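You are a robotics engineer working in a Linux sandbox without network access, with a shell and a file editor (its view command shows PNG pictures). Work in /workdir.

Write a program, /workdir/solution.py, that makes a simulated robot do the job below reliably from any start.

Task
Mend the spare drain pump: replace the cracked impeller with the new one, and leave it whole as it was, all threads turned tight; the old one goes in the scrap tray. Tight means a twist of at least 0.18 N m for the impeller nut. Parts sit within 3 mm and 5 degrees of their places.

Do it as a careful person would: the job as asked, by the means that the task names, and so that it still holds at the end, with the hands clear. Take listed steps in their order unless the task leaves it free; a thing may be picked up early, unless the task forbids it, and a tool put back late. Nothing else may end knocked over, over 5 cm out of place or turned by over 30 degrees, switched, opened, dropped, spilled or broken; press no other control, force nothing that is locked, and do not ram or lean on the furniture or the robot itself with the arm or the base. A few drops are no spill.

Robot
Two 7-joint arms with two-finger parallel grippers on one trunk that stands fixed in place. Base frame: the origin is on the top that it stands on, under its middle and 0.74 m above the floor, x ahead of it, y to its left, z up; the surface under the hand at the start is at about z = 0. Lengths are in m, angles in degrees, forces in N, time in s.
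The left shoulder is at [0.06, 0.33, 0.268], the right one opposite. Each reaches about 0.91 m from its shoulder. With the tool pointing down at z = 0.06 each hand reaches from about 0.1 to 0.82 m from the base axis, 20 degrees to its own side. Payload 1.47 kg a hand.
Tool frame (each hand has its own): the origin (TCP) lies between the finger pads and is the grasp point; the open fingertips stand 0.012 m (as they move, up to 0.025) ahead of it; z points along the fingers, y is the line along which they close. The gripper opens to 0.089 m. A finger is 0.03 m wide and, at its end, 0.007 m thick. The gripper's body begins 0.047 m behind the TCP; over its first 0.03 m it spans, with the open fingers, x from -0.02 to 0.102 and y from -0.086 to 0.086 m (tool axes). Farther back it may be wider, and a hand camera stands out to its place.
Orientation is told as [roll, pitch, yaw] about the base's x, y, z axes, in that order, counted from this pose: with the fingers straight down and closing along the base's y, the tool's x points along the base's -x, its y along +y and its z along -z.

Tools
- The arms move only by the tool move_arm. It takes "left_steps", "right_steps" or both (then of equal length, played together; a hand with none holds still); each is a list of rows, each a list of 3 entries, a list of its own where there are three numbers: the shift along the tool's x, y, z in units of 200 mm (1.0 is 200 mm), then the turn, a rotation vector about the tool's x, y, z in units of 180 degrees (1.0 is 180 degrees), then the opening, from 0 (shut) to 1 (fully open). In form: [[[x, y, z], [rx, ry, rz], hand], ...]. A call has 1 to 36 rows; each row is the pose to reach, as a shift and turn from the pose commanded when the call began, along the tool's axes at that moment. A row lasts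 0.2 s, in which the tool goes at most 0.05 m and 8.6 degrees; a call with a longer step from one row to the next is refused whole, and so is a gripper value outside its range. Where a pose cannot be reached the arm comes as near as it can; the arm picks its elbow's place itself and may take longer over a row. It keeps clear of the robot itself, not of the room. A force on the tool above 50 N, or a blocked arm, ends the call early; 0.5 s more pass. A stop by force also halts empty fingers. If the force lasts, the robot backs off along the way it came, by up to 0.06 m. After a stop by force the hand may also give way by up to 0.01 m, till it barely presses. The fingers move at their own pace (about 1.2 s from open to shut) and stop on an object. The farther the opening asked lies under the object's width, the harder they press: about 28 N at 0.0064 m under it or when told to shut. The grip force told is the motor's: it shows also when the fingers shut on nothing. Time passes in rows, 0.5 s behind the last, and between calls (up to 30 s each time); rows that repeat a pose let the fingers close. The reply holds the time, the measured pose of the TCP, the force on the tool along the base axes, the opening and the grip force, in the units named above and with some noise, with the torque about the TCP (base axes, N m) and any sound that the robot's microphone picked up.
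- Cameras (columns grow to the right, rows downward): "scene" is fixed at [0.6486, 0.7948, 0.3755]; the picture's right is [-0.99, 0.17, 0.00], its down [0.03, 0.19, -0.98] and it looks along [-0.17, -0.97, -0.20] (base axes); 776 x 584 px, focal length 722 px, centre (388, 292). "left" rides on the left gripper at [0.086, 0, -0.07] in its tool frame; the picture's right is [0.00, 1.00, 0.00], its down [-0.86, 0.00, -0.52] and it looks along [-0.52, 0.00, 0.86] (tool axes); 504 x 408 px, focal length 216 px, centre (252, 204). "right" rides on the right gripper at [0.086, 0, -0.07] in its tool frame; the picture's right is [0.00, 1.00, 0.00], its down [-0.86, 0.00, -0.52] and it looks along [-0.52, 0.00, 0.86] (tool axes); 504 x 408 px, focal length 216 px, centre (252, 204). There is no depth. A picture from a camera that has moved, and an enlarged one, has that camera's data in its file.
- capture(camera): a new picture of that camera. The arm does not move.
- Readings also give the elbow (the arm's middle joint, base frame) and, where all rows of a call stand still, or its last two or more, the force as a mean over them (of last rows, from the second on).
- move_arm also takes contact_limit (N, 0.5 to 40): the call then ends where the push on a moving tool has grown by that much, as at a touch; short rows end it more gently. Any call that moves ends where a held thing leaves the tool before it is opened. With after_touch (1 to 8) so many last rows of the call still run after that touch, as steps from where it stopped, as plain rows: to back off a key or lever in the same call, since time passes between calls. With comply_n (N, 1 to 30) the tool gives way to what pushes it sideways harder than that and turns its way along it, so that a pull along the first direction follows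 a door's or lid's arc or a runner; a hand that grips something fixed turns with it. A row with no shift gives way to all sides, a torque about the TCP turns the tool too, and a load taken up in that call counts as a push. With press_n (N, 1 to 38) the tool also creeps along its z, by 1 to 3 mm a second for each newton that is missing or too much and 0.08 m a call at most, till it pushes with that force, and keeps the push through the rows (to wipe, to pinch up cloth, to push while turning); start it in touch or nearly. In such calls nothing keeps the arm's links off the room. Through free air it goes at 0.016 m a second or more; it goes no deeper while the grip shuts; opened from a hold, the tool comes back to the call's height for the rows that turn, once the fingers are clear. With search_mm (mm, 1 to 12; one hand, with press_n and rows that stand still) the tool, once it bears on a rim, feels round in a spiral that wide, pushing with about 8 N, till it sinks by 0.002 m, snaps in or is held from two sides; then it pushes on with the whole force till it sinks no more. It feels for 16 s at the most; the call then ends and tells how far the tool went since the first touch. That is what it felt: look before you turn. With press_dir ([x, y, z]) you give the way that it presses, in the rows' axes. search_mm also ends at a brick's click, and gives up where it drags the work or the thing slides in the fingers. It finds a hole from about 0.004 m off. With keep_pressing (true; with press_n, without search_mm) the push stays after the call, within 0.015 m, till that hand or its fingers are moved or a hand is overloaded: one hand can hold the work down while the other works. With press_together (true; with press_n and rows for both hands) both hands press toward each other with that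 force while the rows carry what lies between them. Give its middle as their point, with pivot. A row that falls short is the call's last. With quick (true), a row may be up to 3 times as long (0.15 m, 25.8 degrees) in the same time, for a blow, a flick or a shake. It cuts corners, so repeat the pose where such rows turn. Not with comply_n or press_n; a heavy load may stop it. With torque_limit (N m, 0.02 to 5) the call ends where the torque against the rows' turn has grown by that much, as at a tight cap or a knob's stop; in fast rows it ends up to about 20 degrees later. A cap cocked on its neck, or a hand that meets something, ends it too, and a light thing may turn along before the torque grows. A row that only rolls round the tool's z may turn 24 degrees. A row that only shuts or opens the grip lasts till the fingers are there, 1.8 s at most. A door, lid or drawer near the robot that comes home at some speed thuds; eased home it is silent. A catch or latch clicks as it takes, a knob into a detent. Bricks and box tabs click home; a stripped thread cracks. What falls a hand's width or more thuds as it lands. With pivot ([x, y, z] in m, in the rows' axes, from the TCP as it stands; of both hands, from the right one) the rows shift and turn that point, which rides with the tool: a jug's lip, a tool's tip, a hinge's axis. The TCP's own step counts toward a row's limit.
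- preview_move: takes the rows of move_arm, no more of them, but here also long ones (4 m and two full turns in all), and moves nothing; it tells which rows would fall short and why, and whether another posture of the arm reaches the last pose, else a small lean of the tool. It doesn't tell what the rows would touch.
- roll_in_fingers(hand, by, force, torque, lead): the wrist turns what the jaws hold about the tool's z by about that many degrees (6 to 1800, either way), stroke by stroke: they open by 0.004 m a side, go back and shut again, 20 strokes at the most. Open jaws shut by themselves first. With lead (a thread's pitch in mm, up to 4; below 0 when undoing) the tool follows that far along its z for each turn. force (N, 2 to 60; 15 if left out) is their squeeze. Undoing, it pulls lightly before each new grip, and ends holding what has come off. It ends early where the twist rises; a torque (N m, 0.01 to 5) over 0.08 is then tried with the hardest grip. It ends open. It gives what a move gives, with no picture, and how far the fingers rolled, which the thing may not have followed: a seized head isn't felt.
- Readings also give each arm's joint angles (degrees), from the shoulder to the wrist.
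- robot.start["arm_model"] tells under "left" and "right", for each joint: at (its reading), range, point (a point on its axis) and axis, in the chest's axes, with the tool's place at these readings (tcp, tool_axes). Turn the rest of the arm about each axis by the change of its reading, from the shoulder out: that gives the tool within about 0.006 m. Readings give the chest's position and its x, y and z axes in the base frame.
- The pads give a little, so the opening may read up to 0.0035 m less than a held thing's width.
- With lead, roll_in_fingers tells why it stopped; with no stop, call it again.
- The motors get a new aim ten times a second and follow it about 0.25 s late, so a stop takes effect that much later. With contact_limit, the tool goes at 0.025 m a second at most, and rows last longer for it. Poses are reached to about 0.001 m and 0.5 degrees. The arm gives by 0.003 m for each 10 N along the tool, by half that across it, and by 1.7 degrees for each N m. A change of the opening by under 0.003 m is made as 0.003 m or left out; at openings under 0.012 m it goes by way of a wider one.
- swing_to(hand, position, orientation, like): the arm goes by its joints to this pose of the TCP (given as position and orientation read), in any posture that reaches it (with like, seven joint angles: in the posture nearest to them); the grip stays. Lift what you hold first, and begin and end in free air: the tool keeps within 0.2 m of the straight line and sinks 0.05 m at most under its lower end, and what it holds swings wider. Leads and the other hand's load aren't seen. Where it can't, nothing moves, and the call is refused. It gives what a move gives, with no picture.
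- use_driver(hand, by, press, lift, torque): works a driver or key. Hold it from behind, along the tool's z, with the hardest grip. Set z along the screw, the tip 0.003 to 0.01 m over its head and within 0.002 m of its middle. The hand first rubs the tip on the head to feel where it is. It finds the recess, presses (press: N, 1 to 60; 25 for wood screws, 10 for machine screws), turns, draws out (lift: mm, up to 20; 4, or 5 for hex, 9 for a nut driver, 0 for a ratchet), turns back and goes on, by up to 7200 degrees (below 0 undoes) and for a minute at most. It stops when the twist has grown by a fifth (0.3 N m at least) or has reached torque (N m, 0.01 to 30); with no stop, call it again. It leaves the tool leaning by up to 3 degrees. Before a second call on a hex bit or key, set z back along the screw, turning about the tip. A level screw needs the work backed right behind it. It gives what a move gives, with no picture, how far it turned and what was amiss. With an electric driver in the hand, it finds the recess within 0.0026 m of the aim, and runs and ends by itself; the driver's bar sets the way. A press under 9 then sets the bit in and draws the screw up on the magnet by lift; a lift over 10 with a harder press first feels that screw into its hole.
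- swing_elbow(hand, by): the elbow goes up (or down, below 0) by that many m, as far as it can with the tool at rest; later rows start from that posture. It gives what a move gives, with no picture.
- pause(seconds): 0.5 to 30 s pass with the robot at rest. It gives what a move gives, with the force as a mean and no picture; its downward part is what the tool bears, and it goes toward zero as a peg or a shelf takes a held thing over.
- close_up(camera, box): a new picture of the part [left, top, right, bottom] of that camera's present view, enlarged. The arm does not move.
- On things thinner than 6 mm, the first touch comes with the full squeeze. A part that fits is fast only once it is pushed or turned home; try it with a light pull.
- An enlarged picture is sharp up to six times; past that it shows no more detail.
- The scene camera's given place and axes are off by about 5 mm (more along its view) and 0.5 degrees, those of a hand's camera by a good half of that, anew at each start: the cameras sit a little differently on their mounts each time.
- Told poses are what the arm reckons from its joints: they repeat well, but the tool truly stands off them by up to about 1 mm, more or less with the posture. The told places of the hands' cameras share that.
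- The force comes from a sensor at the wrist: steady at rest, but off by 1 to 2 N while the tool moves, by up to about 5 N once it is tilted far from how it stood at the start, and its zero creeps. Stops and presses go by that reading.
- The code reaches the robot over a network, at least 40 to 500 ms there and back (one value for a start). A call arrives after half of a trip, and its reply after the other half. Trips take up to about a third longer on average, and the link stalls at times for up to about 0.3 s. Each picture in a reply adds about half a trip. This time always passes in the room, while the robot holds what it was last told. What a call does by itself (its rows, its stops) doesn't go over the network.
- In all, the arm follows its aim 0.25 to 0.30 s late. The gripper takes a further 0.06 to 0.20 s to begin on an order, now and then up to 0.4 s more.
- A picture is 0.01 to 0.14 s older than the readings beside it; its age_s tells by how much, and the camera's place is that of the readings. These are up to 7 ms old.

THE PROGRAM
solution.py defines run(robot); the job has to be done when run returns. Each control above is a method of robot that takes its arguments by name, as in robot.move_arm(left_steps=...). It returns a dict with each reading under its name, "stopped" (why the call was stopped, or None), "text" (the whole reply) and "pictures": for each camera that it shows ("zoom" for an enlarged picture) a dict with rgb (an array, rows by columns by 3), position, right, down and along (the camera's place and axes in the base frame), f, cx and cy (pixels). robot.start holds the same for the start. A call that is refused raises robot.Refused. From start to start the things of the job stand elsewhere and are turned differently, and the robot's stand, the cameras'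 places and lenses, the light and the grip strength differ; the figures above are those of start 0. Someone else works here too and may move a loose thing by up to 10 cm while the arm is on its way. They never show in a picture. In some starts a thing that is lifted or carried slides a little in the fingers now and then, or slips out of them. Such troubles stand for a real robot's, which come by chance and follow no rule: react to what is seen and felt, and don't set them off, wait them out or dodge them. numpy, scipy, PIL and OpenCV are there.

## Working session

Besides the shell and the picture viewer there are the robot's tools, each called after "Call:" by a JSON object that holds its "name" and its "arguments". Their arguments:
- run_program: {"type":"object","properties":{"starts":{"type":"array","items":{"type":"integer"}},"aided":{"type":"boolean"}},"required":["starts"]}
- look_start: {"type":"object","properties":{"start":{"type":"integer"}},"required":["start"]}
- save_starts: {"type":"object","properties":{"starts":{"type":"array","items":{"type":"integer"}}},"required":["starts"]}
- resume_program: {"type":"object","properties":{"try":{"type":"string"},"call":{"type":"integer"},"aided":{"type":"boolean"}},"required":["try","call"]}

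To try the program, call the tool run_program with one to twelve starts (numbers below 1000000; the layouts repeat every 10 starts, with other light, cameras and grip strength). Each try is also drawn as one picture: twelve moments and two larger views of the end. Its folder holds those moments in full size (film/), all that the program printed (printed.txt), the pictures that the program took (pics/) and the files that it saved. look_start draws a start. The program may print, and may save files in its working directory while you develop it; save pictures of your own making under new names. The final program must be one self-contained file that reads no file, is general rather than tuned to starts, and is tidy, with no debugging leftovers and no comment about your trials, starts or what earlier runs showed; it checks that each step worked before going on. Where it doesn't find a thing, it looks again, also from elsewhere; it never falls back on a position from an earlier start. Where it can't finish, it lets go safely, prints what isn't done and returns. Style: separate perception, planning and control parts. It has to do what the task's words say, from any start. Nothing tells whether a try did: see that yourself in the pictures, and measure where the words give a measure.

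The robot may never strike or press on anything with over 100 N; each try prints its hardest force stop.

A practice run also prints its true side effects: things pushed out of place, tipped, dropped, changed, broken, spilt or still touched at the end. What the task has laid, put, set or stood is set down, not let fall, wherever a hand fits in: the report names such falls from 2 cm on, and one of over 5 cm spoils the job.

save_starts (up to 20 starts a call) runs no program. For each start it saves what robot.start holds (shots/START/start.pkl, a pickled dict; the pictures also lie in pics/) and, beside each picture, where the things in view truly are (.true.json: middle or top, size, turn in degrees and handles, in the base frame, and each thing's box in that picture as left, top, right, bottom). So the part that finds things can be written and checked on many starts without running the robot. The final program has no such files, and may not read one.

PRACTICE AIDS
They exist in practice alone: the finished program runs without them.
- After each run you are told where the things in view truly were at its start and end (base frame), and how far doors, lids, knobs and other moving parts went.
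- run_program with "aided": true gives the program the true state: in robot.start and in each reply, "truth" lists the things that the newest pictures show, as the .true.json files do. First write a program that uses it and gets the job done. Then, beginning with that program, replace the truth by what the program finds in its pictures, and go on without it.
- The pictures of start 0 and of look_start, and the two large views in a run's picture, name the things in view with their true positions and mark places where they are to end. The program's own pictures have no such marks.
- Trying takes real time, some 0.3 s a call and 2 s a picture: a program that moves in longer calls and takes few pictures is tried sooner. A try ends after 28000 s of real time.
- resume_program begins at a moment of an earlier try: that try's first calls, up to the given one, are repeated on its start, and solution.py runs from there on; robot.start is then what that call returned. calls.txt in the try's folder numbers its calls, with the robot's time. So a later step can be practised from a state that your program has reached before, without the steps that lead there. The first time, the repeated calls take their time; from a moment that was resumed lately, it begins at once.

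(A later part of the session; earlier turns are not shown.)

```bash
cd /workdir && cat src/b2_eyes.py
```

```text
# ======================================================================================
# Perception: the things of the job
# ======================================================================================

def vane_edges():
    rows, winding = [], 2300.0      # degrees for each m of radius
    for radius, side in product(np.linspace(0.018, 0.036, 5), (-1, 1)):
        angle = 90 + winding * (radius - 0.0384)
        course = angle + np.degrees(np.arctan(radius * np.radians(winding)))
        rows.append([*(radius * heading(angle) + side * 0.0014 * heading(course + 90)), 0.015, *heading(course), 0.0])
    return np.vstack([turned(np.array(rows), angle) for angle in range(0, 360, 60)])


def column_points(place, radius, height):
    return place[:3] + np.vstack([ring(radius, z, 12)[:, :3] for z in (0, height)])


def leaflet_sheet(margin, count=12):
    """Points round the leaflet's slanting sheet, so far outside its edges."""
    depth, length, height = LEAFLET_SIZE
    foot, top = np.array([depth / 2, 0, 0]), np.array([-0.054, 0, height])
    slope = np.linalg.norm(top - foot)
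    return (foot + top) / 2 + oblong(slope + 2 * margin, length + 2 * margin, 0, count)[:, :2] @ [(top - foot) / slope, [0, 1, 0]]


def mean_colours(views, points):
    colours = np.array([view.colours(points) for view in views])
    return np.nansum(colours, axis=0) / np.maximum(np.isfinite(colours).sum(axis=0), 1e-9)


def paleness(views, points):
    return np.clip(mean_colours(views, points) @ PALE, 3.8, 5.2)


def yellow_spots(view, middle, span, cell, count):
    """The places round the middle at which something as small as the nut is yellower than what shows round it."""
    def yellowness(points):
        return np.clip(np.nan_to_num(view.colours(points) @ YELLOW), 0.15, 0.5)

    points = np.vstack([ring(radius, 0.011, 12)[:, :3] for radius in (0.004, 0.010, 0.02, 0.025)])
    return sweep(points, np.repeat([1.0, -1.0], 24) / 24, yellowness, middle, span, cell, [0.0], count)


def bright_lines(views, grid):
    """For each point of a grid, how clearly it lies on or beside a thin, bright line (0 to 1)."""
    total = count = 0.0
    for view in views:
        light = view.colours(grid)[..., 2].astype(np.float32)
        lines = cv2.morphologyEx(np.nan_to_num(light, nan=9.0), cv2.MORPH_TOPHAT, np.ones((5, 5)))
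        total = total + cv2.GaussianBlur(cv2.dilate(np.minimum(lines / 0.25, 1) * np.isfinite(light), np.ones((3, 3))), (0, 0), 0.8)
        count = count + np.isfinite(light)
    return total / np.maximum(count, min(len(views), 3))


def best_bearing(views, middle, distance, hue):
    """The bearing from the middle at which the colour has most of a hue, and how much that is."""
    angles = np.arange(0.0, 360.0, 1.5)
    amounts = mean_colours(views, middle[:3] + distance * np.column_stack([*heading(angles), 0 * angles])) @ hue
    amounts = uniform_filter1d(amounts, 11, mode="wrap")
    return angles[amounts.argmax()], amounts.max()


RED, YELLOW, BLUE, PALE = np.array([[1.0, -0.8, 0.0], [-1.0, 1.0, 0.0], [-1.0, -1.0, 0.0], [-1.5, -2.5, 1.0]])
SHADE_FREE = np.array([[4.0, 4.0, 1.0], [4.0, -4.0, 0.0]]).T     # two measures of a colour that shadows hardly change

TAB = shifted(oblong(0.0105, 0.0204, 0.0052, 5, 0.001), 0.0598)
HUB_HOLE = oblong(0.0084, 0.0124, 0.0243, 7, 0.0008)
IMPELLER_OUTLINE = Outline([ring(0.040, 0.004), ring(0.0129, 0.0237, 30), vane_edges(), HUB_HOLE], [(0.0129, 0, 0.0237)])
DISC_OUTLINE = Outline([ring(0.040, 0.024), ring(0.040, 0.020, 30), HUB_HOLE], [(0.040, 0.020, 0.024)])
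OUTLINES = {
    STRAINER: Outline([ring(0.0702, 0.0311, 72), ring(0.0192, 0.0477, 36), ring(0.0201, 0.0328, 24)], [(0.020, 0.031, 0.0477)]),
    PLATE: Outline([ring(0.0576, 0.005, 60), ring(0.0177, 0.0252, 36), ring(0.0215, 0.0251, 24)], [(0.022, 0, 0.025)]),
    NUT: Outline([ring(0.0033, 0.0151, 24), ring(0.0121, 0.0151, 30), ring(0.0128, 0.014, 30)]),
    OLD_IMPELLER: IMPELLER_OUTLINE,
    NEW_IMPELLER: IMPELLER_OUTLINE,
    UPTURNED_STRAINER: Outline([ring(0.0702, 0.048, 60), ring(0.0665, 0.048, 60), ring(0.0702, 0.017, 36)], [(0.0702, 0.017, 0.048)]),
    UPTURNED_PLATE: Outline([ring(0.0576, 0.025, 60), ring(0.0177, 0.025, 48), ring(0.0576, 0.020, 36)], [(0.0576, 0.020, 0.025)]),
    UPTURNED_NUT: Outline([ring(0.0033, 0.015, 24), ring(0.008, 0.015, 30), ring(0.0126, 0.0105, 30), ring(0.0126, 0.001, 24)],
                          [(0.0126, 0.001, 0.0105)]),
    LYING_NUT: Outline([ring(0.0033, 0, 12), ring(0.008, 0, 24), ring(0.013, 0.0042, 36), ring(0.013, 0.0146, 36),
                        ring(0.0033, 0.015, 12), flank(0.013, 0.005, 0.014)],
                       [(0.008, 0, 0.0042), (0.013, 0.0042, 0.0146)], turn("y", -90), [0.0095, 0, 0.013]),
    UPTURNED_OLD: DISC_OUTLINE,
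    UPTURNED_NEW: DISC_OUTLINE}
SEATED_OUTLINES = {
    STRAINER: OUTLINES[STRAINER],
    PLATE: Outline([OUTLINES[PLATE].curve, TAB, shifted(OUTLINES[NUT].curve[:54], 0, 0, NUT.seat - PLATE.seat)], OUTLINES[PLATE].bodies)}
BOARD_OUTLINE = Outline([oblong(*BOARD_SIZE, 16)], [(0.07, 0.02, 0.17)])
TRAY_OUTLINE = Outline([oblong(*np.subtract(TRAY_SIZE, [wall, wall, 0]), 14, 0.012) for wall in (0.0, 0.005)])
BENCH_MIDDLE, BENCH_SPAN = np.array([0.34, 0.0, 0.0]), (0.46, 0.6)
MOUNT_SPREAD = np.array([0.003, 0.003, 0.003, 0.005, 0.005, 0.005])
LOOSE = np.array([0.003, 0.003, 0.005, 3.0, 3.0, 3.0])
LEVEL = [(0.0, 0.0)]
LEANING = [tuple(tilt * heading(angle)) for tilt, step in ((13, 60), (26, 30)) for angle in range(0, 360, step)]
LIKELY, CERTAIN = 0.5, 0.65
ROUGH = np.array([0.005, 0.005, 0.002, 4.0])


def has_colour_of(part, place, views):
    """In the shade, where the light comes off the top, all colours turn warmer."""
    radius, z = (0.0115, 0.006) if part.upright is NUT else (0.65 * part.radius, (part.height if part.fallen else part.boss) / 2)
    inside = place[:3] + ring(radius, z, 36)[:, :3] @ stance(place).T
    if part is LYING_NUT:
        inside = 0.75 * OUTLINES[part].at(place)[0] + 0.25 * (place[:3] + UP * part.radius)
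    colours = np.concatenate([view.colours(inside) for view in views])
    if np.isnan(colours).all():
        return False
    red, yellow, light = np.nanmedian(colours, axis=0)
    shade = max(4.2 - light, 0.0)
    is_grey = max(abs(red), abs(yellow)) < 0.28 + 0.25 * shade
    return {STRAINER: is_grey and light < 5.25,
            PLATE: is_grey,
            NUT: np.nanpercentile(colours @ YELLOW, 30 if part is LYING_NUT else 85) > 0.31,
            OLD_IMPELLER: red - yellow / 2 > 0.06 + 0.03 * shade,
            NEW_IMPELLER: red - yellow / 2 < 0.08 + 0.05 * shade and yellow > 0.0}[part.upright]


def tab_bearing(place, view):
    """The way that the inlet plate's red tab points, if all of it shows."""
    angles = np.arange(0.0, 360.0, 0.5)
    redness = view.colours(place[:3] + ring(0.0612, 0.0026, len(angles))[:, :3] @ stance(place).T) @ RED
    middle = angles[uniform_filter1d(np.nan_to_num(redness), 38, mode="wrap").argmax()]
    offsets = wrap(angles - middle)
    near = np.abs(offsets) < 20
    tab = offsets[near & (redness > max(0.2, 0.5 * np.nanmedian(np.append(redness[np.abs(offsets) < 6], 0))))]
    if len(tab) < 30 or len(tab) > 64 or np.isnan(redness[(offsets > tab.min() - 2) & (offsets < tab.max() + 2)]).any():
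        return None
    return place[3] + wrap(middle + tab.mean())


class Eyes:
    """Finds the things in the hand cameras' pictures, and notes them on the bench."""

    def __init__(self, bench):
        self.bench = bench
        self.mounts = {side: np.zeros(6) for side in ("left", "right")}
        self.sightings = []

    def view(self, picture, side, frame, opening):
        return View(picture, side, frame, opening, self.mounts[side])

    # ---- the workplace

    def survey(self, views):
        """Find what the job needs; false if some of it does not show."""
        bench = self.bench
        bench.pump = self.find_pump(views)
        if bench.pump is None:
            return False
        bench.leaflet = self.find_leaflet(views)
        for view in views:
            self.hide_furniture(view)
        bench.tray = best_of(self.trays(views, BENCH_MIDDLE, BENCH_SPAN), 0.25)
        outline = OUTLINES[NEW_IMPELLER]
        votes = [outline.vote(views, place, ROUGH, 0.005)
                 for place in outline.candidates(views, BENCH_MIDDLE, BENCH_SPAN, 0.003, np.arange(0.0, 60.0, 10.0), 6)]
        impeller = best_of([vote for vote in votes if has_colour_of(NEW_IMPELLER, vote[1], views)], 0.5)
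        if bench.tray is None or impeller is None:
            return False
        bench.places[NEW_IMPELLER] = impeller * [1, 1, 0, 1]
        bench.room = self.find_room(views)
        return True

    def find_pump(self, views):
        """The strainer gives its axis, and the blue outlet the way that it faces."""
        outline, votes = OUTLINES[STRAINER], []
        for place in outline.candidates(views, BENCH_MIDDLE + UP * STRAINER.seat, BENCH_SPAN, 0.005, [0.0], 4):
            support, place = outline.vote(views, place, ROUGH, 0.008)
            angle, blueness = best_bearing(views, [*place[:2], OUTLET[2]], OUTLET[0], BLUE)
            votes.append((support * (blueness > 0.04), np.array([*place[:2], 0.0, angle - OUTLET[1]])))
        pump = best_of(votes, 0.4)
        if pump is not None:
            turns = [BOARD_OUTLINE.vote(views, pump + [0, 0, 0, angle], ROUGH, 0.006) for angle in (-10, -5, 0, 5, 10, 15)]
            pump[3] = best_of(turns, -1.0)[3]
        return pump

    def find_leaflet(self, views):
        """Its paper is paler than what shows round it."""
        border = np.vstack([leaflet_sheet(-0.008), leaflet_sheet(0.012)])
        weights = np.repeat([2.0, -2.0], len(border) // 2) / len(border)
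        return best_of(sweep(border, weights, partial(paleness, views), BENCH_MIDDLE, BENCH_SPAN,
                             0.007, np.arange(0.0, 360.0, 3.0), 1), 0.2)

    def hide_pump(self, view):
        pump = self.bench.pump
        view.hide(column_points(pump, 0.075, 0.176))
        view.hide(np.vstack([column_points(np.append(xy, 0.11), 0.017, OUTLET[2] - 0.11) for xy in (pump[:2], self.bench.outlet())]))

    def hide_furniture(self, view, margin=0.008):
        self.hide_pump(view)
        if self.bench.leaflet is not None:
            view.hide(self.bench.leaflet[:3] + leaflet_sheet(margin, 30) @ turn("z", self.bench.leaflet[3]).T)

    @staticmethod
    def trays(views, middle, span):
        """Where the tray may stand: its rim is a thin, bright line."""
        rings = [oblong(0.128 + margin, 0.148 + margin, TRAY_SIZE[2], 14, 0.004)[:, :3] for margin in (0, 0.03, -0.06)]
        weights = np.repeat([1.0, -0.5, -0.5], len(rings[0])) / len(rings[0])
        return sweep(np.vstack(rings), weights, partial(bright_lines, views), middle, span, 0.0025, np.arange(0.0, 180.0, 2.5), 4)

    def find_tray(self, view):
        """See, from above its known place, where the tray stands by now."""
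        self.hide_furniture(view)
        guesses = [self.bench.tray] + [place for score, place in self.trays([view], self.bench.tray, 0.12) if score > 0.2]
        self.bench.tray = best_of([TRAY_OUTLINE.vote([view], guess, ROUGH * [1, 1, 0, 1], 0.003) for guess in guesses], -1.0)

    def find_room(self, views):
        """The bare top is what looks like the top round the tray and the new impeller, and what lies under the impeller."""
        cell = 0.005
        axes = [BENCH_MIDDLE[k] + np.arange(-BENCH_SPAN[k], BENCH_SPAN[k], cell) for k in (0, 1)]
        grid = np.stack(np.meshgrid(*axes, [0.0], indexing="ij"), axis=-1)[:, :, 0]
        known = np.vstack([self.bench.tray[:3] + ring(0.12, 0)[:, :3], self.bench.places[NEW_IMPELLER][:3] + ring(0.06, 0)[:, :3]])
        votes = np.zeros(grid.shape[:2])
        for side in self.mounts:
            own = [view for view in views if view.side == side]
            usual = np.nanmedian(np.vstack([view.colours(known) for view in own] + [[0.05, 0.04, 4.6]]) @ SHADE_FREE, axis=0)
            for view in own:
                unlike = np.abs(view.colours(grid) @ SHADE_FREE - usual).max(axis=2)
                votes += 1.0 * (unlike < 0.5) - 0.7 * (unlike > 0.5)
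        votes[np.linalg.norm(grid - self.bench.places[NEW_IMPELLER][:3], axis=2) < NEW_IMPELLER.radius + 0.025] = 1
        for place, size in ((self.bench.tray, TRAY_SIZE), (self.bench.pump, BOARD_SIZE)):
            votes[is_within(grid, place, size)] = 0
        bare = cv2.medianBlur((votes > 0).astype(np.uint8), 3)
        room = cell * cv2.distanceTransform(np.pad(bare, 1), cv2.DIST_L2, 5)[1:-1, 1:-1]
        return np.dstack([grid[..., :2], room])[::3, ::3].reshape(-1, 3)

    # ---- the parts

    def sight_pump(self, part, views):
        """From views all round a seated part, work out the pump's axis and where the camera truly stands."""
        pump, outline, side = self.bench.pump, SEATED_OUTLINES[part], views[0].side
        place = self.bench.seat(part)
        if part is PLATE:
            place[3] = best_bearing(views, place + [0, 0, 0.005, 0], 0.06, RED)[0]
        sightings = list(self.sightings)
        for view in views:
            fit = best_of(self.fits_near(part, view, place, 0.02, (0, -0.005, 0.005, -0.01, 0.01)), 0.38)
            if fit is not None:
                fit = outline.fit(view, np.append(fit[:3], self.facing(part, fit, view)), LOOSE[:4], 0.002)
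                sightings.append((part, view, outline.match(fit, view, 2.0)))
        if len(sightings) < len(self.sightings) + 3:
            raise Trouble(f"the {part.name} can't be made out on the pump")

        def misses(steps, scale):
            mount, shift = steps[:6] * MOUNT_SPREAD, steps[6:] * [0.01, 0.01, 3.0, 0.01, 0.01]
            places = {part: place + [*shift[:2], 0, shift[2] * (part is PLATE)]}
            other = np.array([*pump[:2] + shift[3:], STRAINER.seat, pump[3]])
            return np.concatenate([SEATED_OUTLINES[seen].misses(places.get(seen, other), view, match, mount) / scale
                                   for seen, view, match in sightings])

        steps, weights = np.zeros(11), np.concatenate([match[3] for _, _, match in sightings])
        for scale in (30.0, 8.0, 3.0, 1.5):
            steps = solve(partial(misses, scale=scale), steps, weights)
        self.sightings, self.mounts[side] = sightings, steps[:6] * MOUNT_SPREAD
        pump += [*0.01 * steps[6:8], 0, (wrap(place[3] - pump[3]) + 3.0 * steps[8]) * (part is PLATE)]
        self.bench.places.update({inner: self.bench.seat(inner) for inner, at in self.bench.places.items() if self.bench.in_pump(at)})

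    def settle(self, part, view, start):
        """(support, place with its tilts) for a part near a start. It must have its colour, and can't be sunk in the top or the pump."""
        outline = OUTLINES[part]
        place = outline.fit(view, start, LOOSE * [1, 1, 1, 2, 0, 0] if part is LYING_NUT else LOOSE, part.radius / 15)
        slack = 0.003 + 0.025 * np.linalg.norm(place[:3] - view.position)
        if not self.bench.in_pump(place):
            sunk = place[2] - np.radians(tilt_of(place)) * part.radius / (3 if part.fallen else 1) < -slack
        elif part.upright is NUT:
            sunk = place[2] < NUT.seat - 0.003 and np.linalg.norm(place[:2] - self.bench.pump[:2]) < 0.016
        else:
            sunk = place[2] < part.upright.seat - slack
        return outline.support(place, view) * (not sunk and has_colour_of(part, place, [view])), place

    def fits_near(self, part, view, guess, span, rises, turns=90.0, tilts=LEVEL):
        """The fits of a part within span of a guess, and at one of the rises above it."""
        outline, fits = OUTLINES[part], []
        yaws = guess[3] + (np.zeros(1) if part.period == 360 else np.arange(-turns, turns, 4.0 if tilts is LEVEL else 10.0))
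        cell = max(part.radius / 50, 0.0005, 1.2 * view.pixel_size(guess))
        for rise in rises[::3] if part is LYING_NUT else rises:
            middle = guess[:3] + UP * rise
            if part is LYING_NUT:
                starts = [place + [0, 0, 0, yaw, 0, 0] for yaw in range(0, 360, 12)
                          for place in outline.cast(np.append(middle, yaw), view).candidates([view], middle, span, cell, [0.0], 2, LEVEL)]
            else:
                starts = outline.candidates([view], middle, span, cell, yaws, 2, tilts)
            fits += [self.settle(part, view, start) for start in starts]
            if best_of(fits, CERTAIN) is not None:
                break
        return fits

    def leaning_fits(self, part, view, guess, fits):
        """Try a part at all tilts, then nudge the best fit about while that betters it."""
        fits = fits + self.fits_near(part, view, guess, 0.018, (0.008, 0.018, 0.028, -0.002), tilts=LEANING)
        for _ in range(3):
            best = best_of(fits, 0.3)
            if best is not None:
                sight = best[:3] - view.position
                fits += [self.settle(part, view, best + [*share * sight, 0, *np.multiply(tilt, 0.5)])
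                         for share in (0, -0.03, 0.03) for tilt in LEVEL + LEANING[:6]]
        return fits

    def suspects(self, part, view):
        """Where in a whole view a part may lie, in the pump or round it; the likeliest first."""
        def votes(middle, span, count):
            if part is NUT:
                return [(3 * score, place) for score, place in yellow_spots(view, middle, span, 0.004, count) if score > 0.03]
            found = []
            for way in part.ways:
                yaws = np.zeros(1) if way.period == 360 or way.fallen else np.arange(0.0, 60.0, 10.0)
                for place in OUTLINES[way].candidates([view], middle, span, 0.003, yaws, count, LEVEL):
                    support, place = OUTLINES[way].vote([view], place, np.append(ROUGH, [5.0, 5.0]), 0.007)
                    if support > 0.25 and has_colour_of(way, place, [view]):
                        found.append((support, place))
            return found

        found = [vote for level in (part.seat, CASING_TOP + 0.004) for vote in votes(self.bench.pump[:3] + UP * level, 0.07, 1)]
        self.hide_furniture(view, -0.03)
        for other, place in self.bench.places.items() if part is not NUT else ():
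            view.hide(column_points(place, other.radius, other.height / 2))
        found += votes(BENCH_MIDDLE + UP * 0.003, BENCH_SPAN, 12)
        places = []
        for _, place in sorted(found, key=lambda vote: -vote[0]):
            if all(np.linalg.norm(place[:3] - other[:3]) > 0.012 for other in places):
                places.append(place[:4])
        return places

    def measure(self, ways, view, guess):
        """From a close-up of a part near a guess: (support, (the way in which it stands, its exact place))."""
        if guess[2] < 0.1:
            self.hide_pump(view)
        fits = {way: self.fits_near(way, view, guess, 0.018, (0, 0.006, -0.006, 0.012, 0.018, 0.025, -0.012)) for way in ways}
        if best_of(sum(fits.values(), []), CERTAIN) is None:
            fits.update({way: self.leaning_fits(way, view, guess, fits[way]) for way in ways if way is not LYING_NUT})
        votes = [(support - 0.003 * max(tilt_of(place) - 3, 0), way, place) for way in ways for support, place in fits[way]]
        support, part, place = max(votes, key=lambda vote: vote[0], default=(0.0, ways[0], guess))
        sight, level = place[:3] - view.position, self.bench.level_under(part, place)
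        if abs(place[2] - level) < (0.035 if part is LYING_NUT else 0.023) * np.linalg.norm(sight) and tilt_of(place) < 4.0:
            place = np.append(place[:3] + sight * (level - place[2]) / sight[2], place[3])
            place = OUTLINES[part].fit(view, place, ROUGH * [1, 1, 0, 1], 0.001)
        return support, (part, np.array([*place[:3], self.facing(part, place, view), *place[4:]]))

    def in_hand(self, hold, view):
        """How the part sits in the fingers now; it may have slid along them, and swung between them."""
        position, axes = view.frame
        part, yaw = hold.part, bearing(axes[:, 1]) - 90
        guess = np.append(position + axes @ hold.offset, yaw + hold.yaw)
        place = best_of(self.fits_near(part, view, guess, 0.006, (0, -0.004, -0.008, -0.012), 20.0), 0.38)
        if place is None or np.linalg.norm(place[:3] - guess[:3]) > 0.016:
            return None
        lean = lean_against(place, axes)
        if abs(lean - hold.lean) < 3.0:
            lean, place = hold.lean, OUTLINES[part].fit(view, place[:4], LOOSE[:4], 0.001)
        offset = axes.T @ (place[:3] - position) * [1, 0, 1]
        if abs(offset[0] - hold.offset[0]) < 0.002:
            offset[0] = (offset[0] + hold.offset[0]) / 2
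        return Hold(part, offset, self.facing(part, place, view) - yaw, lean)

    @staticmethod
    def facing(part, place, view):
        angle = tab_bearing(place, view) if part is PLATE else None
        return place[3] if angle is None else angle


def best_of(votes, least):
    """What has the most support, if that is enough."""
    support, choice = max(votes, key=lambda vote: vote[0], default=(0.0, None))
    return choice if support > least else None
```

```bash
cd /workdir && cp -r src keep/src_final2 && cp solution.py keep/solution_final2.py && md5sum solution.py && cat src/b1_core.py
```

```text
2bed4ccfdc6de04857a3c371ecb30020  solution.py


# ======================================================================================
# Perception: pictures, and outlines fitted to their edges
# ======================================================================================

def corners(*ranges):
    return np.array(list(product(*ranges)))


def hand_shapes(opening):
    """Convex pieces of the hand that its own camera sees, as points in the tool frame."""
    tip, half = tip_reach(opening), opening / 2
    shapes = [corners((-0.03, 0.022), (-0.06, 0.06), (-0.049, -0.06))]
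    for side in (-1, 1):
        finger = np.vstack([corners((-0.013, 0.013), (half + 0.0003, half + 0.008), (tip,)),
                            corners((-0.014, 0.014), (half + 0.0003, half + 0.013), (tip - 0.05,))])
        link = np.vstack([corners((-0.013, 0.013), (half + 0.002, half + 0.02), (tip - 0.036,)),
                          corners((-0.013, 0.013), (0.02 + half / 2, 0.036 + half), (-0.055,))])
        shapes += [finger * [1, side, 1], link * [1, side, 1]]
    return shapes


class View:
    """A picture with its camera. The mount is how far the camera truly stands off its told place."""

    def __init__(self, picture, side, frame, opening, mount):
        self.side, self.frame = side, frame
        self.rgb = np.asarray(picture["rgb"], np.float32)
        self.f, self.centre = float(picture["f"]), np.array([picture["cx"], picture["cy"]], float) - 0.5
        self.told = np.array(picture["position"], float), np.array([picture[k] for k in ("right", "down", "along")], float)
        self.position, self.axes = self.camera(mount)
        self.clear = np.ones(self.rgb.shape[:2], np.float32)
        self.fields = {}
        for shape in hand_shapes(opening):
            self.hide(frame[0] + shape @ frame[1].T)

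    def camera(self, mount):
        position, axes = self.told
        return position + mount[:3] @ axes, Rotation.from_rotvec(mount[3:]).as_matrix() @ axes

    def project(self, points, mount=None):
        position, axes = (self.position, self.axes) if mount is None else self.camera(mount)
        seen = (points - position) @ axes.T
        return self.centre + self.f * seen[..., :2] / np.maximum(seen[..., 2:], 0.004)

    def hide(self, points):
        """Leave a convex thing out of account, as far as it lies ahead of the camera."""
        depth = (points - self.position) @ self.axes[2] - 0.01
        ahead = depth > 0
        share = depth[ahead, None] / (depth[ahead, None] - depth[~ahead])
        cuts = points[ahead, None] + share[..., None] * (points[~ahead] - points[ahead, None])
        if ahead.any():
            pixels = self.project(np.vstack([points[ahead], cuts.reshape(-1, 3)]))
            cv2.fillConvexPoly(self.clear, cv2.convexHull(np.clip(pixels, -30000, 30000).astype(np.int32)), 0.0)
            self.fields.clear()

    def pixel_size(self, point):
        return np.linalg.norm(point[:3] - self.position) / self.f

    @staticmethod
    def sample(image, pixels):
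        """The image's values at the pixels; nought outside it."""
        flat = pixels.reshape(-1, 2).astype(np.float32)
        padded = np.resize(flat, (len(flat) // 1024 + 1, 1024, 2))
        values = cv2.remap(image, padded, None, cv2.INTER_LINEAR).reshape(-1, *image.shape[2:])
        return values[:len(flat)].reshape(pixels.shape[:-1] + image.shape[2:])

    def colours(self, points):
        """(log of red over green, log of green over blue, log of green) at the points; NaN where they don't show."""
        pixels = self.project(points)
        red, green, blue = np.moveaxis(np.log(self.sample(self.rgb, pixels) + 8), -1, 0)
        shown = self.sample(self.clear, pixels) > 0.99
        return np.where(shown[..., None], np.stack([red - green, green - blue, green], axis=-1), np.nan)

    def edges(self, blur):
        """For each pixel, how clear an edge there is (0 to 1) and twice the angle of its normal, as a vector."""
        if blur not in self.fields:
            smooth = cv2.GaussianBlur(np.log(self.rgb + 15), (0, 0), blur)
            slope = cv2.Sobel(smooth, cv2.CV_32F, 1, 0, ksize=1) + 1j * cv2.Sobel(smooth, cv2.CV_32F, 0, 1, ksize=1)
            power = (np.abs(slope) ** 2).sum(axis=2)
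            around = cv2.GaussianBlur(np.minimum(power, 30 * np.median(power)), (0, 0), 2 * blur)
            field = (slope ** 2).sum(axis=2) / (power + around + 2 * np.median(power) + 1e-6) * self.clear
            self.fields[blur] = np.dstack([field.real, field.imag]).astype(np.float32)
        return self.fields[blur]

    def edges_on(self, points, blur):
        """The edges as they would lie on a level plane through the points: complex numbers, by the base's axes."""
        pixels = self.project(points)
        field = self.sample(self.edges(blur), pixels)
        field = field[..., 0] + 1j * field[..., 1]
        normal = np.sqrt(field)
        rays = points - self.position
        depth = rays @ self.axes[2]
        across = normal.real[..., None] * self.axes[0, :2] + normal.imag[..., None] * self.axes[1, :2]
        tilt = (normal.real * (rays @ self.axes[0]) + normal.imag * (rays @ self.axes[1])) / np.maximum(depth, 0.004)
        level = (across - tilt[..., None] * self.axes[2, :2]) @ [1, 1j]
        return np.abs(field) * level ** 2 / (np.abs(level) ** 2 + 1e-12) * (depth > 0.004)

    def find_edges(self, pixels, normals, reach):
        """Along each normal, the offset of the likeliest edge within reach, and how clear it is (0 to 1)."""
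        scale = max(1, round(reach / 4))
        if ("smooth", scale) not in self.fields:
            smooth = cv2.GaussianBlur(self.rgb, (0, 0), 0.8 * scale)
            self.fields["smooth", scale] = smooth, np.median(np.linalg.norm(smooth[scale:] - smooth[:-scale], axis=2))
        smooth, grain = self.fields["smooth", scale]
        offsets = scale * np.arange(-np.ceil(2 * reach / scale) - 2, np.ceil(2 * reach / scale) + 3) / 2
        grid = pixels[:, None, None] + offsets[:, None, None] * normals[:, None, None] \
            + scale * np.array([-2.0, 0.0, 2.0])[:, None] * (normals[:, ::-1] * [1, -1])[:, None, None]
        profile = self.sample(smooth, grid).mean(axis=2)
        slope = np.linalg.norm(profile[:, 2:] - profile[:, :-2], axis=2)
        faint = 0.02 * (profile[:, 1:-1].mean(axis=2) + 25) + 1.5 * grain
        clearness = (slope ** 2 / (slope ** 2 + faint ** 2))[:, 1:-1]
        before, here, after = slope[:, :-2], slope[:, 1:-1], slope[:, 2:]
        merit = clearness * ((here > before) & (here >= after)) * np.exp(-(offsets[2:-2] / reach) ** 2)
        best = np.arange(len(pixels)), merit.argmax(axis=1)
        shift = (before - after)[best] / (4 * np.minimum((before + after - 2 * here)[best], -1e-6))
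        seen = self.sample(self.clear, grid[:, [0, len(offsets) // 2, -1], 1]).min(axis=1) > 0.99
        return offsets[2:-2][best[1]] + scale * np.clip(shift, -0.25, 0.25), clearness[best] * (merit[best] > 0), seen


def ring(radius, z, count=48):
    """A curve is rows of (point, direction along it)."""
    return np.array([[*(radius * heading(a)), z, *heading(a + 90), 0.0] for a in np.arange(count) * 360.0 / count])


def line(start, end, count):
    start, end = np.array(start, float), np.array(end, float)
    way = (end - start) / np.linalg.norm(end - start)
    return np.array([[*(start + (end - start) * (k + 0.5) / count), *way] for k in range(count)])


def flank(radius, low, high):
    """Lines along a cylinder; those that a camera grazes show as its sides."""
    return np.vstack([line((*(radius * heading(a)), low), (*(radius * heading(a)), high), 6) for a in range(0, 360, 12)])


def oblong(x, y, z, count, inset=0.0):
    """The sides of a level rectangle, less a piece at each corner."""
    return np.vstack([line((s * x / 2, inset - y / 2, z), (s * x / 2, y / 2 - inset, z), count) for s in (-1, 1)]
                     + [line((inset - x / 2, s * y / 2, z), (x / 2 - inset, s * y / 2, z), count) for s in (-1, 1)])


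def shifted(curve, x, y=0.0, z=0.0):
    return curve + [x, y, z, 0, 0, 0]


def turned(curve, angle):
    return (curve.reshape(-1, 3) @ turn("z", angle).T).reshape(-1, 6)


class Outline:
    """The edges of a thing, and the round bodies (radius, low, high) that may hide some of them.

    Both are given in the thing's own frame, which may be laid over by axes and origin."""

    def __init__(self, curves, bodies=(), axes=np.eye(3), origin=np.zeros(3)):
        self.own, self.bodies, self.axes, self.origin = np.vstack(curves), bodies, axes, origin
        self.on_flank = self.own[:, 5] > 0.9
        self.curve = shifted((self.own.reshape(-1, 3) @ axes.T).reshape(-1, 6), *origin)

    def at(self, place):
        axes = stance(place)
        return place[:3] + self.curve[:, :3] @ axes.T, self.curve[:, 3:] @ axes.T

    def unhidden(self, place, view):
        points = self.own[:, :3]
        rays = ((view.position - place[:3]) @ stance(place) - self.origin) @ self.axes - points
        nearest = -(points[:, :2] * rays[:, :2]).sum(axis=1) / (rays[:, :2] ** 2).sum(axis=1)
        shown = ~self.on_flank | (np.abs(nearest) * np.linalg.norm(rays[:, :2], axis=1) < 0.105 * np.linalg.norm(points[:, :2], axis=1))
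        for radius, low, high in self.bodies:
            span = np.sort((np.array([[low + 0.0005], [high - 0.0005]]) - points[:, 2]) / rays[:, 2], axis=0)
            share = np.clip(nearest, np.maximum(span[0], 0), span[1])
            shown &= (span[1] < 0) | (np.linalg.norm(points[:, :2] + share[:, None] * rays[:, :2], axis=1) > radius - 0.0001)
        return shown

    def cast(self, place, view):
        """The edges that show at a place, cast along the lines of sight on a level plane through their middle."""
        points, ways = (rows[self.unhidden(place, view)] for rows in self.at(place))
        rays = np.array([points, points + 1e-4 * ways]) - view.position
        flat, ahead = view.position + rays * rays[0, :, 2].mean() / rays[..., 2:]
        return Outline([np.hstack([flat - place[:3], (ahead - flat) / np.linalg.norm(ahead - flat, axis=1, keepdims=True)])])

    def match(self, place, view, reach):
        """For the points that show: their numbers, the edge pixels found for them, the normals there, and weights."""
        points, ways = self.at(place)
        pixels = view.project(points)
        normals = (view.project(points + 1e-4 * ways) - pixels)[:, ::-1] * [1, -1]
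        normals /= np.linalg.norm(normals, axis=1, keepdims=True) + 1e-12
        offsets, clearness, seen = view.find_edges(pixels, normals, reach)
        shown = np.flatnonzero(seen & self.unhidden(place, view))
        return shown, (pixels + offsets[:, None] * normals)[shown], normals[shown], clearness[shown]

    def misses(self, place, view, match, mount=None):
        shown, pixels, normals, _ = match
        return ((view.project(self.at(place)[0][shown], mount) - pixels) * normals).sum(axis=1)

    def support(self, place, view):
        """How well the edges that show lie on edges of the picture, from 0 to 1."""
        match = self.match(place, view, 3.0)
        slack = max(1.0, 0.0003 / view.pixel_size(place))
        agreed = match[3] * np.exp(-(self.misses(place, view, match) / slack) ** 2 / 2)
        return float(agreed.sum() / max(len(agreed), 0.35 * np.sum(~self.on_flank)))

    def fit(self, view, guess, spread, reach):
        """The place near the guess at which the outline lies best on the edges; spread is how far it may be off."""
        free = np.flatnonzero(spread)

        def placed(steps):
            return guess + np.bincount(free, steps * spread[free], len(guess))

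        steps = np.zeros(len(free))
        for span in np.geomspace(max(3.0, reach / view.pixel_size(guess)), 2.0, 5):
            match = self.match(placed(steps), view, span)
            steps = solve(lambda steps: self.misses(placed(steps), view, match) / (0.5 * span), steps, match[3])
        return placed(steps)

    def vote(self, views, guess, spread, reach):
        """Let each view find the outline near the guess; gives the support of the better half, and their mean place."""
        fits = [self.fit(view, guess, spread, reach) for view in views]
        supports = np.array([self.support(place, view) for place, view in zip(fits, views)])
        return np.sort(supports)[len(views) // 2:][-4:].mean(), np.average(fits, axis=0, weights=supports ** 4 + 1e-9)

    def candidates(self, views, middle, span, cell, yaws, count, tilts=((),)):
        """The places on a level grid round the middle at which the outline meets most edges."""
        def edges(points):
            return sum(view.edges_on(points, max(1.0, round(0.9 * cell / view.pixel_size(middle)))) for view in views)

        weights = ((self.curve[:, 3:5] @ [1j, -1]) ** 2).astype(np.complex64)
        return [place for _, place in sweep(self.curve[:, :3], weights, edges, middle, span, cell, yaws, count, tilts)]


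def sweep(points, weights, field, middle, span, cell, yaws, count, tilts=((),)):
    """Slide, turn and tilt the points over a level grid; gives the highest weighted sums of the field at them, with their places.

    Complex weights and values stand for edges, by twice the angle of their normal."""
    counts = np.round(np.broadcast_to(span, 2) / cell).astype(int)
    rim = int(np.linalg.norm(points, axis=1).max() / cell) + 2
    axes = [middle[k] + cell * np.arange(-counts[k] - rim, counts[k] + rim + 1) for k in (0, 1)]
    grid = np.stack(np.meshgrid(*axes, [middle[2]], indexing="ij"), axis=-1)[:, :, 0]
    layer = lru_cache(None)(lambda level: field(grid + UP * level * cell))
    stances = np.array([[yaw, *tilt] for yaw, tilt in product(yaws, tilts)])
    scores = np.zeros((len(stances), *(2 * counts + 1)), np.float32)
    for score, angles in zip(scores, stances):
        spin = np.exp(-2j * np.radians(angles[0])) if np.iscomplexobj(weights) else 1.0
        cells = np.round(points @ stance([0, 0, 0, *angles]).T / cell).astype(int) + [rim, rim, 0]
        for (i, j, level), weight in zip(cells.tolist(), np.conj(weights) * spin):
            score += (weight * layer(level)[i:i + score.shape[0], j:j + score.shape[1]]).real
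    inner, best, found = grid[rim:-rim, rim:-rim], scores.max(axis=0), []
    while len(found) < count and best.max() > 0:
        at = np.unravel_index(best.argmax(), best.shape)
        found.append((best[at], np.append(inner[at], stances[scores[:, at[0], at[1]].argmax()])))
        best[np.linalg.norm(inner - inner[at], axis=2) < 4 * cell] = 0
    return found


def solve(misses, steps, weights):
    """Robust least squares: the steps, each expected within about 1 of nought, that make the misses least."""
    for _ in range(3):
        now = misses(steps)
        slopes = np.column_stack([misses(steps + 1e-3 * unit) - now for unit in np.eye(len(steps))]) / 1e-3
        weighted = slopes.T * (0.3 * weights / (1 + now ** 2) ** 2)
        steps = steps - np.linalg.solve(weighted @ slopes + np.eye(len(steps)), weighted @ now + steps)
    return steps
```

Call:
{"name": "run_program", "arguments": {"starts": [200,201,202,203,204,205,206,207,208,209,4410,68127]}}

```text
start 200: the program ran to its end; ended at 476 s after 222 calls; force stops 0; side effects: none; picture: runs/060_start200/film.png
truly, at the start (base frame, m): new impeller middle [0.531, 0.046, 0.012], turned -113.0 degrees; inlet plate middle [0.424, -0.13, 0.155], turned 90.0 degrees; pump strainer middle [0.42, -0.13, 0.168], turned 90.0 degrees; scrap tray inside top [0.374, 0.104, 0.004], turned 99.0 degrees; drain pump leaflet middle [0.177, 0.009, 0.133], turned 90.0 degrees
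truly, at the end (base frame, m): new impeller middle [0.42, -0.13, 0.137], turned -90.0 degrees; inlet plate middle [0.424, -0.13, 0.155], turned 91.0 degrees; pump strainer middle [0.42, -0.13, 0.168], turned 91.0 degrees; cracked impeller middle [0.374, 0.104, 0.016], turned 114.0 degrees; scrap tray inside top [0.374, 0.104, 0.004], turned 99.0 degrees; drain pump leaflet middle [0.177, 0.009, 0.133], turned 90.0 degrees; small green t-shirt middle [0.374, 0.634, 0.002], its own corners (two of the hem, then the upper outer ends) [[0.624, 0.497, 0.002], [0.584, 0.828, 0.002], [0.229, 0.871, 0.003], [0.291, 0.37, 0.003]], the middle of its top edge [0.173, 0.609, 0.002], 100% lying open
The pump is mended.

start 201: the program ran to its end; ended at 586 s after 267 calls; force stops 0; side effects: none; picture: runs/060_start201/film.png
truly, at the start (base frame, m): new impeller middle [0.05, -0.121, 0.012], turned -70.0 degrees; pump strainer middle [0.13, 0.08, 0.168], turned -90.0 degrees; scrap tray inside top [0.23, -0.119, 0.004], turned -82.0 degrees; drain pump leaflet middle [0.452, -0.12, 0.133], turned -97.0 degrees; scrap tray middle [0.23, -0.119, 0.014], turned -82.0 degrees
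truly, at the end (base frame, m): inlet plate middle [0.126, 0.08, 0.155], turned -89.0 degrees; impeller nut middle [0.13, 0.08, 0.157], turned -27.0 degrees; pump strainer middle [0.13, 0.08, 0.168], turned -91.0 degrees; cracked impeller middle [0.23, -0.119, 0.016], turned -54.0 degrees; scrap tray inside top [0.23, -0.119, 0.004], turned -82.0 degrees
Trouble: the fingers missed the impeller nut.
The pump is mended.

start 202: the program ran to its end; ended at 492 s after 259 calls; force stops 0; side effects: none; picture: runs/060_start202/film.png
truly, at the start (base frame, m): new impeller middle [0.001, -0.127, 0.012], turned -135.0 degrees; pump strainer middle [0.13, 0.08, 0.168], turned -90.0 degrees; scrap tray inside top [0.175, -0.158, 0.004], turned -114.0 degrees; drain pump leaflet middle [0.452, -0.016, 0.133], turned -86.0 degrees
truly, at the end (base frame, m): new impeller middle [0.13, 0.08, 0.137], turned 90.0 degrees; impeller nut middle [0.13, 0.08, 0.157], turned 29.0 degrees; pump strainer middle [0.13, 0.08, 0.168], turned -94.0 degrees; cracked impeller middle [0.175, -0.158, 0.016], turned -62.0 degrees; scrap tray inside top [0.175, -0.158, 0.004], turned -114.0 degrees
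The pump is mended.

start 203: the program ran to its end; ended at 461 s after 283 calls; force stops 0; side effects: none; picture: runs/060_start203/film.png
truly, at the start (base frame, m): new impeller middle [0.046, -0.228, 0.012], turned 91.0 degrees; pump strainer middle [0.13, 0.08, 0.168], turned -90.0 degrees; scrap tray inside top [0.201, -0.1, 0.004], turned -89.0 degrees; drain pump leaflet middle [0.438, -0.05, 0.133], turned -101.0 degrees; scrap tray middle [0.201, -0.1, 0.014], turned -89.0 degrees
truly, at the end (base frame, m): new impeller middle [0.13, 0.08, 0.137], turned 86.0 degrees; inlet plate middle [0.127, 0.08, 0.155], turned -89.0 degrees; pump strainer middle [0.13, 0.08, 0.168], turned -92.0 degrees; cracked impeller middle [0.202, -0.1, 0.016], turned -52.0 degrees; scrap tray inside top [0.201, -0.1, 0.004], turned -89.0 degrees; scrap tray middle [0.201, -0.1, 0.014], turned -89.0 degrees
The pump is mended.

start 204: the program ran to its end; ended at 475 s after 245 calls; force stops 0; side effects: none; picture: runs/060_start204/film.png
truly, at the start (base frame, m): new impeller middle [0.003, -0.203, 0.012], turned 77.0 degrees; pump strainer middle [0.13, 0.03, 0.168], turned -90.0 degrees; scrap tray inside top [0.205, -0.215, 0.004], turned -105.0 degrees; drain pump leaflet middle [0.433, -0.209, 0.133], turned -85.0 degrees; scrap tray middle [0.205, -0.215, 0.014], turned -105.0 degrees
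truly, at the end (base frame, m): new impeller middle [0.13, 0.03, 0.137], turned -90.0 degrees; pump strainer middle [0.13, 0.03, 0.168], turned -88.0 degrees; cracked impeller middle [0.206, -0.212, 0.016], turned -87.0 degrees; scrap tray inside top [0.205, -0.215, 0.004], turned -105.0 degrees
Trouble: the new impeller slipped from the fingers.
The pump is mended.

start 205: the program ran to its end; ended at 451 s after 231 calls; force stops 0; side effects: none; picture: runs/060_start205/film.png
truly, at the start (base frame, m): new impeller middle [0.0, -0.17, 0.012], turned 152.0 degrees; pump strainer middle [0.13, 0.08, 0.168], turned -90.0 degrees; scrap tray inside top [0.191, -0.151, 0.004], turned -102.0 degrees; drain pump leaflet middle [0.424, -0.006, 0.133], turned -83.0 degrees
truly, at the end (base frame, m): new impeller middle [0.13, 0.08, 0.137], turned -90.0 degrees; impeller nut middle [0.13, 0.08, 0.157], turned 60.0 degrees; pump strainer middle [0.13, 0.08, 0.168], turned -92.0 degrees; cracked impeller middle [0.191, -0.151, 0.016], turned -55.0 degrees; scrap tray inside top [0.191, -0.151, 0.004], turned -102.0 degrees; drain pump leaflet middle [0.424, -0.006, 0.133], turned -83.0 degrees
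The pump is mended.

start 206: the program ran to its end; ended at 434 s after 229 calls; force stops 0; side effects: none; picture: runs/060_start206/film.png
truly, at the start (base frame, m): new impeller middle [0.012, -0.179, 0.012], turned 174.0 degrees; pump strainer middle [0.13, 0.08, 0.168], turned -90.0 degrees; scrap tray inside top [0.178, -0.15, 0.004], turned -123.0 degrees; drain pump leaflet middle [0.436, -0.176, 0.133], turned -99.0 degrees; scrap tray middle [0.178, -0.15, 0.014], turned -123.0 degrees
truly, at the end (base frame, m): new impeller middle [0.13, 0.08, 0.137], turned 89.0 degrees; impeller nut middle [0.13, 0.08, 0.157], turned 34.0 degrees; pump strainer middle [0.13, 0.08, 0.168], turned -90.0 degrees; cracked impeller middle [0.174, -0.148, 0.016], turned -62.0 degrees; scrap tray inside top [0.178, -0.15, 0.004], turned -123.0 degrees
The pump is mended.

start 207: the program ran to its end; ended at 454 s after 233 calls; force stops 0; side effects: none; picture: runs/060_start207/film.png
truly, at the start (base frame, m): new impeller middle [0.071, -0.195, 0.012], turned -12.0 degrees; pump strainer middle [0.13, 0.08, 0.168], turned -90.0 degrees; scrap tray inside top [0.205, -0.183, 0.004], turned -87.0 degrees; drain pump leaflet middle [0.438, -0.146, 0.133], turned -80.0 degrees; scrap tray middle [0.205, -0.183, 0.014], turned -87.0 degrees
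truly, at the end (base frame, m): new impeller middle [0.13, 0.08, 0.137], turned -93.0 degrees; pump strainer middle [0.13, 0.08, 0.168], turned -91.0 degrees; cracked impeller middle [0.204, -0.183, 0.016], turned -58.0 degrees; scrap tray inside top [0.205, -0.183, 0.004], turned -87.0 degrees
The pump is mended.

start 208: the program ran to its end; ended at 422 s after 229 calls; force stops 0; side effects: none; picture: runs/060_start208/film.png
truly, at the start (base frame, m): new impeller middle [0.08, -0.2, 0.012], turned -50.0 degrees; inlet plate middle [0.126, 0.03, 0.155], turned -90.0 degrees; pump strainer middle [0.13, 0.03, 0.168], turned -90.0 degrees; scrap tray inside top [0.257, -0.187, 0.004], turned -121.0 degrees; drain pump leaflet middle [0.476, -0.176, 0.133], turned -93.0 degrees; scrap tray middle [0.257, -0.187, 0.014], turned -121.0 degrees
truly, at the end (base frame, m): new impeller middle [0.13, 0.031, 0.137], turned 90.0 degrees; inlet plate middle [0.126, 0.031, 0.155], turned -89.0 degrees; pump strainer middle [0.13, 0.03, 0.168], turned -89.0 degrees; cracked impeller middle [0.256, -0.188, 0.016], turned -81.0 degrees; scrap tray inside top [0.257, -0.187, 0.004], turned -121.0 degrees
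The pump is mended.

start 209: the program ran to its end; ended at 480 s after 251 calls; force stops 0; side effects: none; picture: runs/060_start209/film.png
truly, at the start (base frame, m): new impeller middle [0.002, -0.141, 0.012], turned 121.0 degrees; pump strainer middle [0.13, 0.08, 0.168], turned -90.0 degrees; scrap tray inside top [0.16, -0.189, 0.004], turned -98.0 degrees; drain pump leaflet middle [0.409, -0.081, 0.133], turned -98.0 degrees; scrap tray middle [0.16, -0.189, 0.014], turned -98.0 degrees
truly, at the end (base frame, m): new impeller middle [0.13, 0.08, 0.137], turned 89.0 degrees; pump strainer middle [0.13, 0.08, 0.168], turned -92.0 degrees; cracked impeller middle [0.157, -0.188, 0.016], turned -34.0 degrees; scrap tray inside top [0.16, -0.189, 0.004], turned -98.0 degrees; drain pump leaflet middle [0.409, -0.081, 0.133], turned -98.0 degrees
The pump is mended.

start 4410: the program ran to its end; ended at 423 s after 219 calls; force stops 0; side effects: none; picture: runs/060_start4410/film.png
truly, at the start (base frame, m): new impeller middle [0.531, 0.046, 0.012], turned -113.0 degrees; inlet plate middle [0.424, -0.13, 0.155], turned 90.0 degrees; pump strainer middle [0.42, -0.13, 0.168], turned 90.0 degrees; scrap tray inside top [0.374, 0.104, 0.004], turned 99.0 degrees; drain pump leaflet middle [0.177, 0.009, 0.133], turned 90.0 degrees; scrap tray middle [0.374, 0.104, 0.014], turned 99.0 degrees
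truly, at the end (base frame, m): new impeller middle [0.42, -0.131, 0.137], turned -90.0 degrees; inlet plate middle [0.424, -0.131, 0.155], turned 91.0 degrees; pump strainer middle [0.42, -0.13, 0.168], turned 93.0 degrees; cracked impeller middle [0.374, 0.103, 0.016], turned 115.0 degrees; scrap tray inside top [0.374, 0.104, 0.004], turned 99.0 degrees; drain pump leaflet middle [0.177, 0.009, 0.133], turned 90.0 degrees
The pump is mended.

start 68127: the program ran to its end; ended at 520 s after 240 calls; force stops 0; side effects: none; picture: runs/060_start68127/film.png
truly, at the start (base frame, m): new impeller middle [0.071, -0.195, 0.012], turned -12.0 degrees; pump strainer middle [0.13, 0.08, 0.168], turned -90.0 degrees; scrap tray inside top [0.205, -0.183, 0.004], turned -87.0 degrees; drain pump leaflet middle [0.438, -0.146, 0.133], turned -80.0 degrees
truly, at the end (base frame, m): new impeller middle [0.13, 0.08, 0.137], turned -90.0 degrees; pump strainer middle [0.13, 0.08, 0.168], turned -89.0 degrees; cracked impeller middle [0.205, -0.183, 0.016], turned -57.0 degrees; scrap tray inside top [0.205, -0.183, 0.004], turned -87.0 degrees
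Trouble: the strainer slipped from the fingers.
The pump is mended.
```

View /workdir/runs/060_start204/film.png

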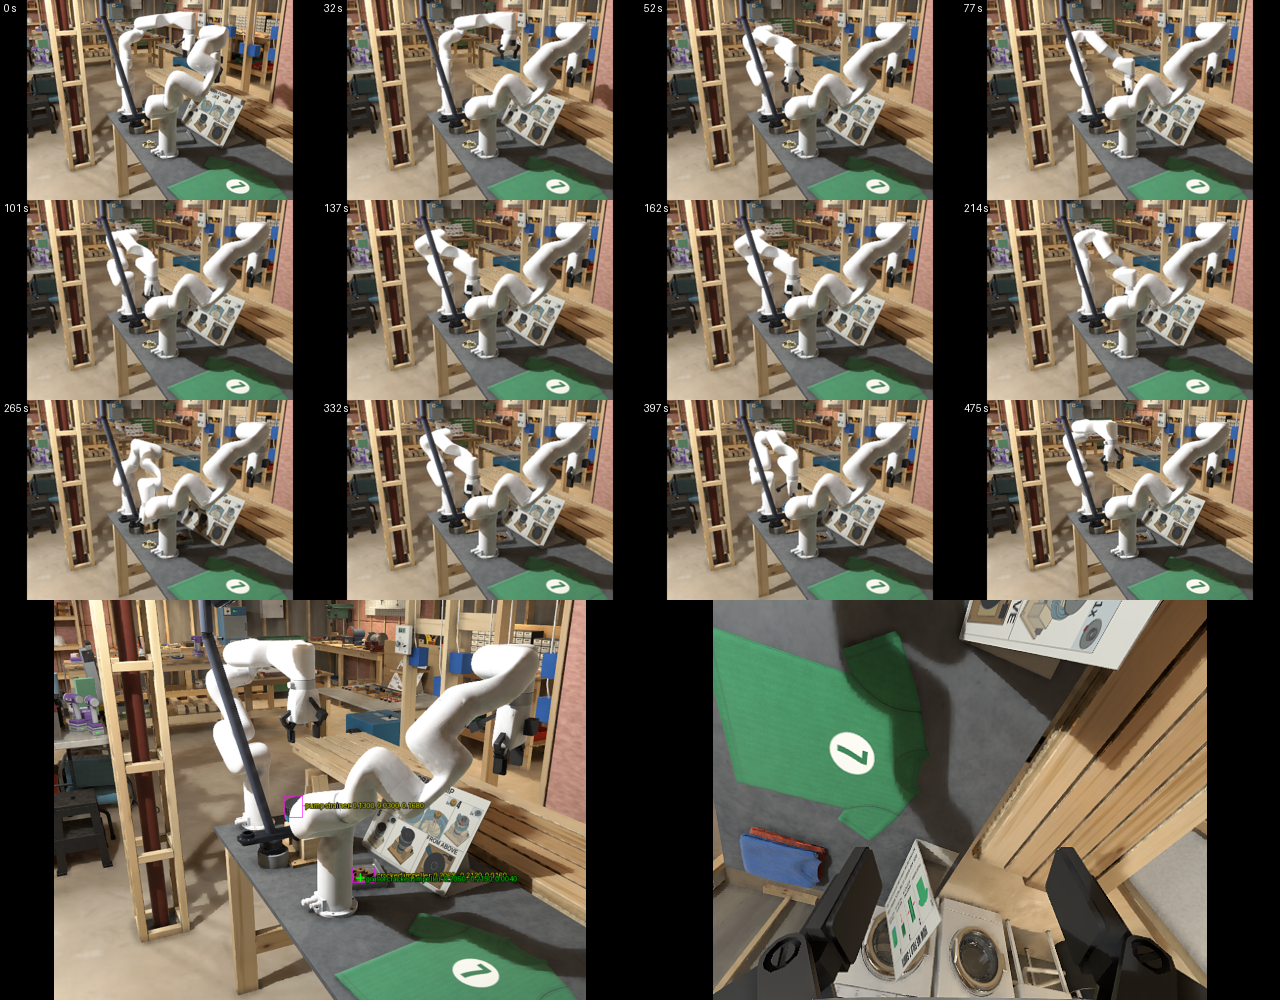

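```bash
cd /workdir && ls runs/060_start203 runs/060_start203/pics | head -60 && head -30 runs/060_start203/calls.txt && cat runs/060_start201/printed.txt
```

```text
runs/060_start203:
calls.txt
film
film.png
pics
printed.txt
solution.py

runs/060_start203/pics:
000_left.json
000_left.png
000_right.json
000_right.png
000_scene.json
000_scene.png
001_left.json
001_left.png
003_left.json
003_left.png
006_left.json
006_left.png
008_left.json
008_left.png
009_right.json
009_right.png
012_right.json
012_right.png
014_right.json
014_right.png
017_right.json
017_right.png
022_zoom.json
022_zoom.png
027_zoom.json
027_zoom.png
031_zoom.json
031_zoom.png
036_zoom.json
036_zoom.png
041_zoom.json
041_zoom.png
048_zoom.json
048_zoom.png
052_zoom.json
052_zoom.png
060_zoom.json
060_zoom.png
063_zoom.json
063_zoom.png
068_zoom.json
068_zoom.png
072_zoom.json
072_zoom.png
076_zoom.json
076_zoom.png
084_zoom.json
084_zoom.png
088_zoom.json
088_zoom.png
096_zoom.json
1 0.1 s capture
2 2.6 s swing_to
3 2.7 s capture
4 5.3 s swing_to
5 5.3 s capture
6 7.9 s swing_to
7 8.0 s capture
8 8.1 s capture
9 10.7 s swing_to
10 10.8 s capture
11 13.4 s swing_to
12 13.4 s capture
13 16.0 s swing_to
14 16.1 s capture
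15 31.6 s swing_to
16 31.7 s preview_move
17 34.5 s move_arm
18 34.6 s close_up
19 34.7 s preview_move
20 36.7 s move_arm
21 37.8 s swing_elbow
22 37.8 s close_up
23 37.9 s preview_move
24 39.5 s move_arm
25 40.7 s swing_elbow
26 40.8 s close_up
27 40.9 s preview_move
28 42.9 s move_arm
29 44.3 s swing_elbow
30 44.4 s close_up
Trouble: the fingers missed the impeller nut.
The pump is mended.
```

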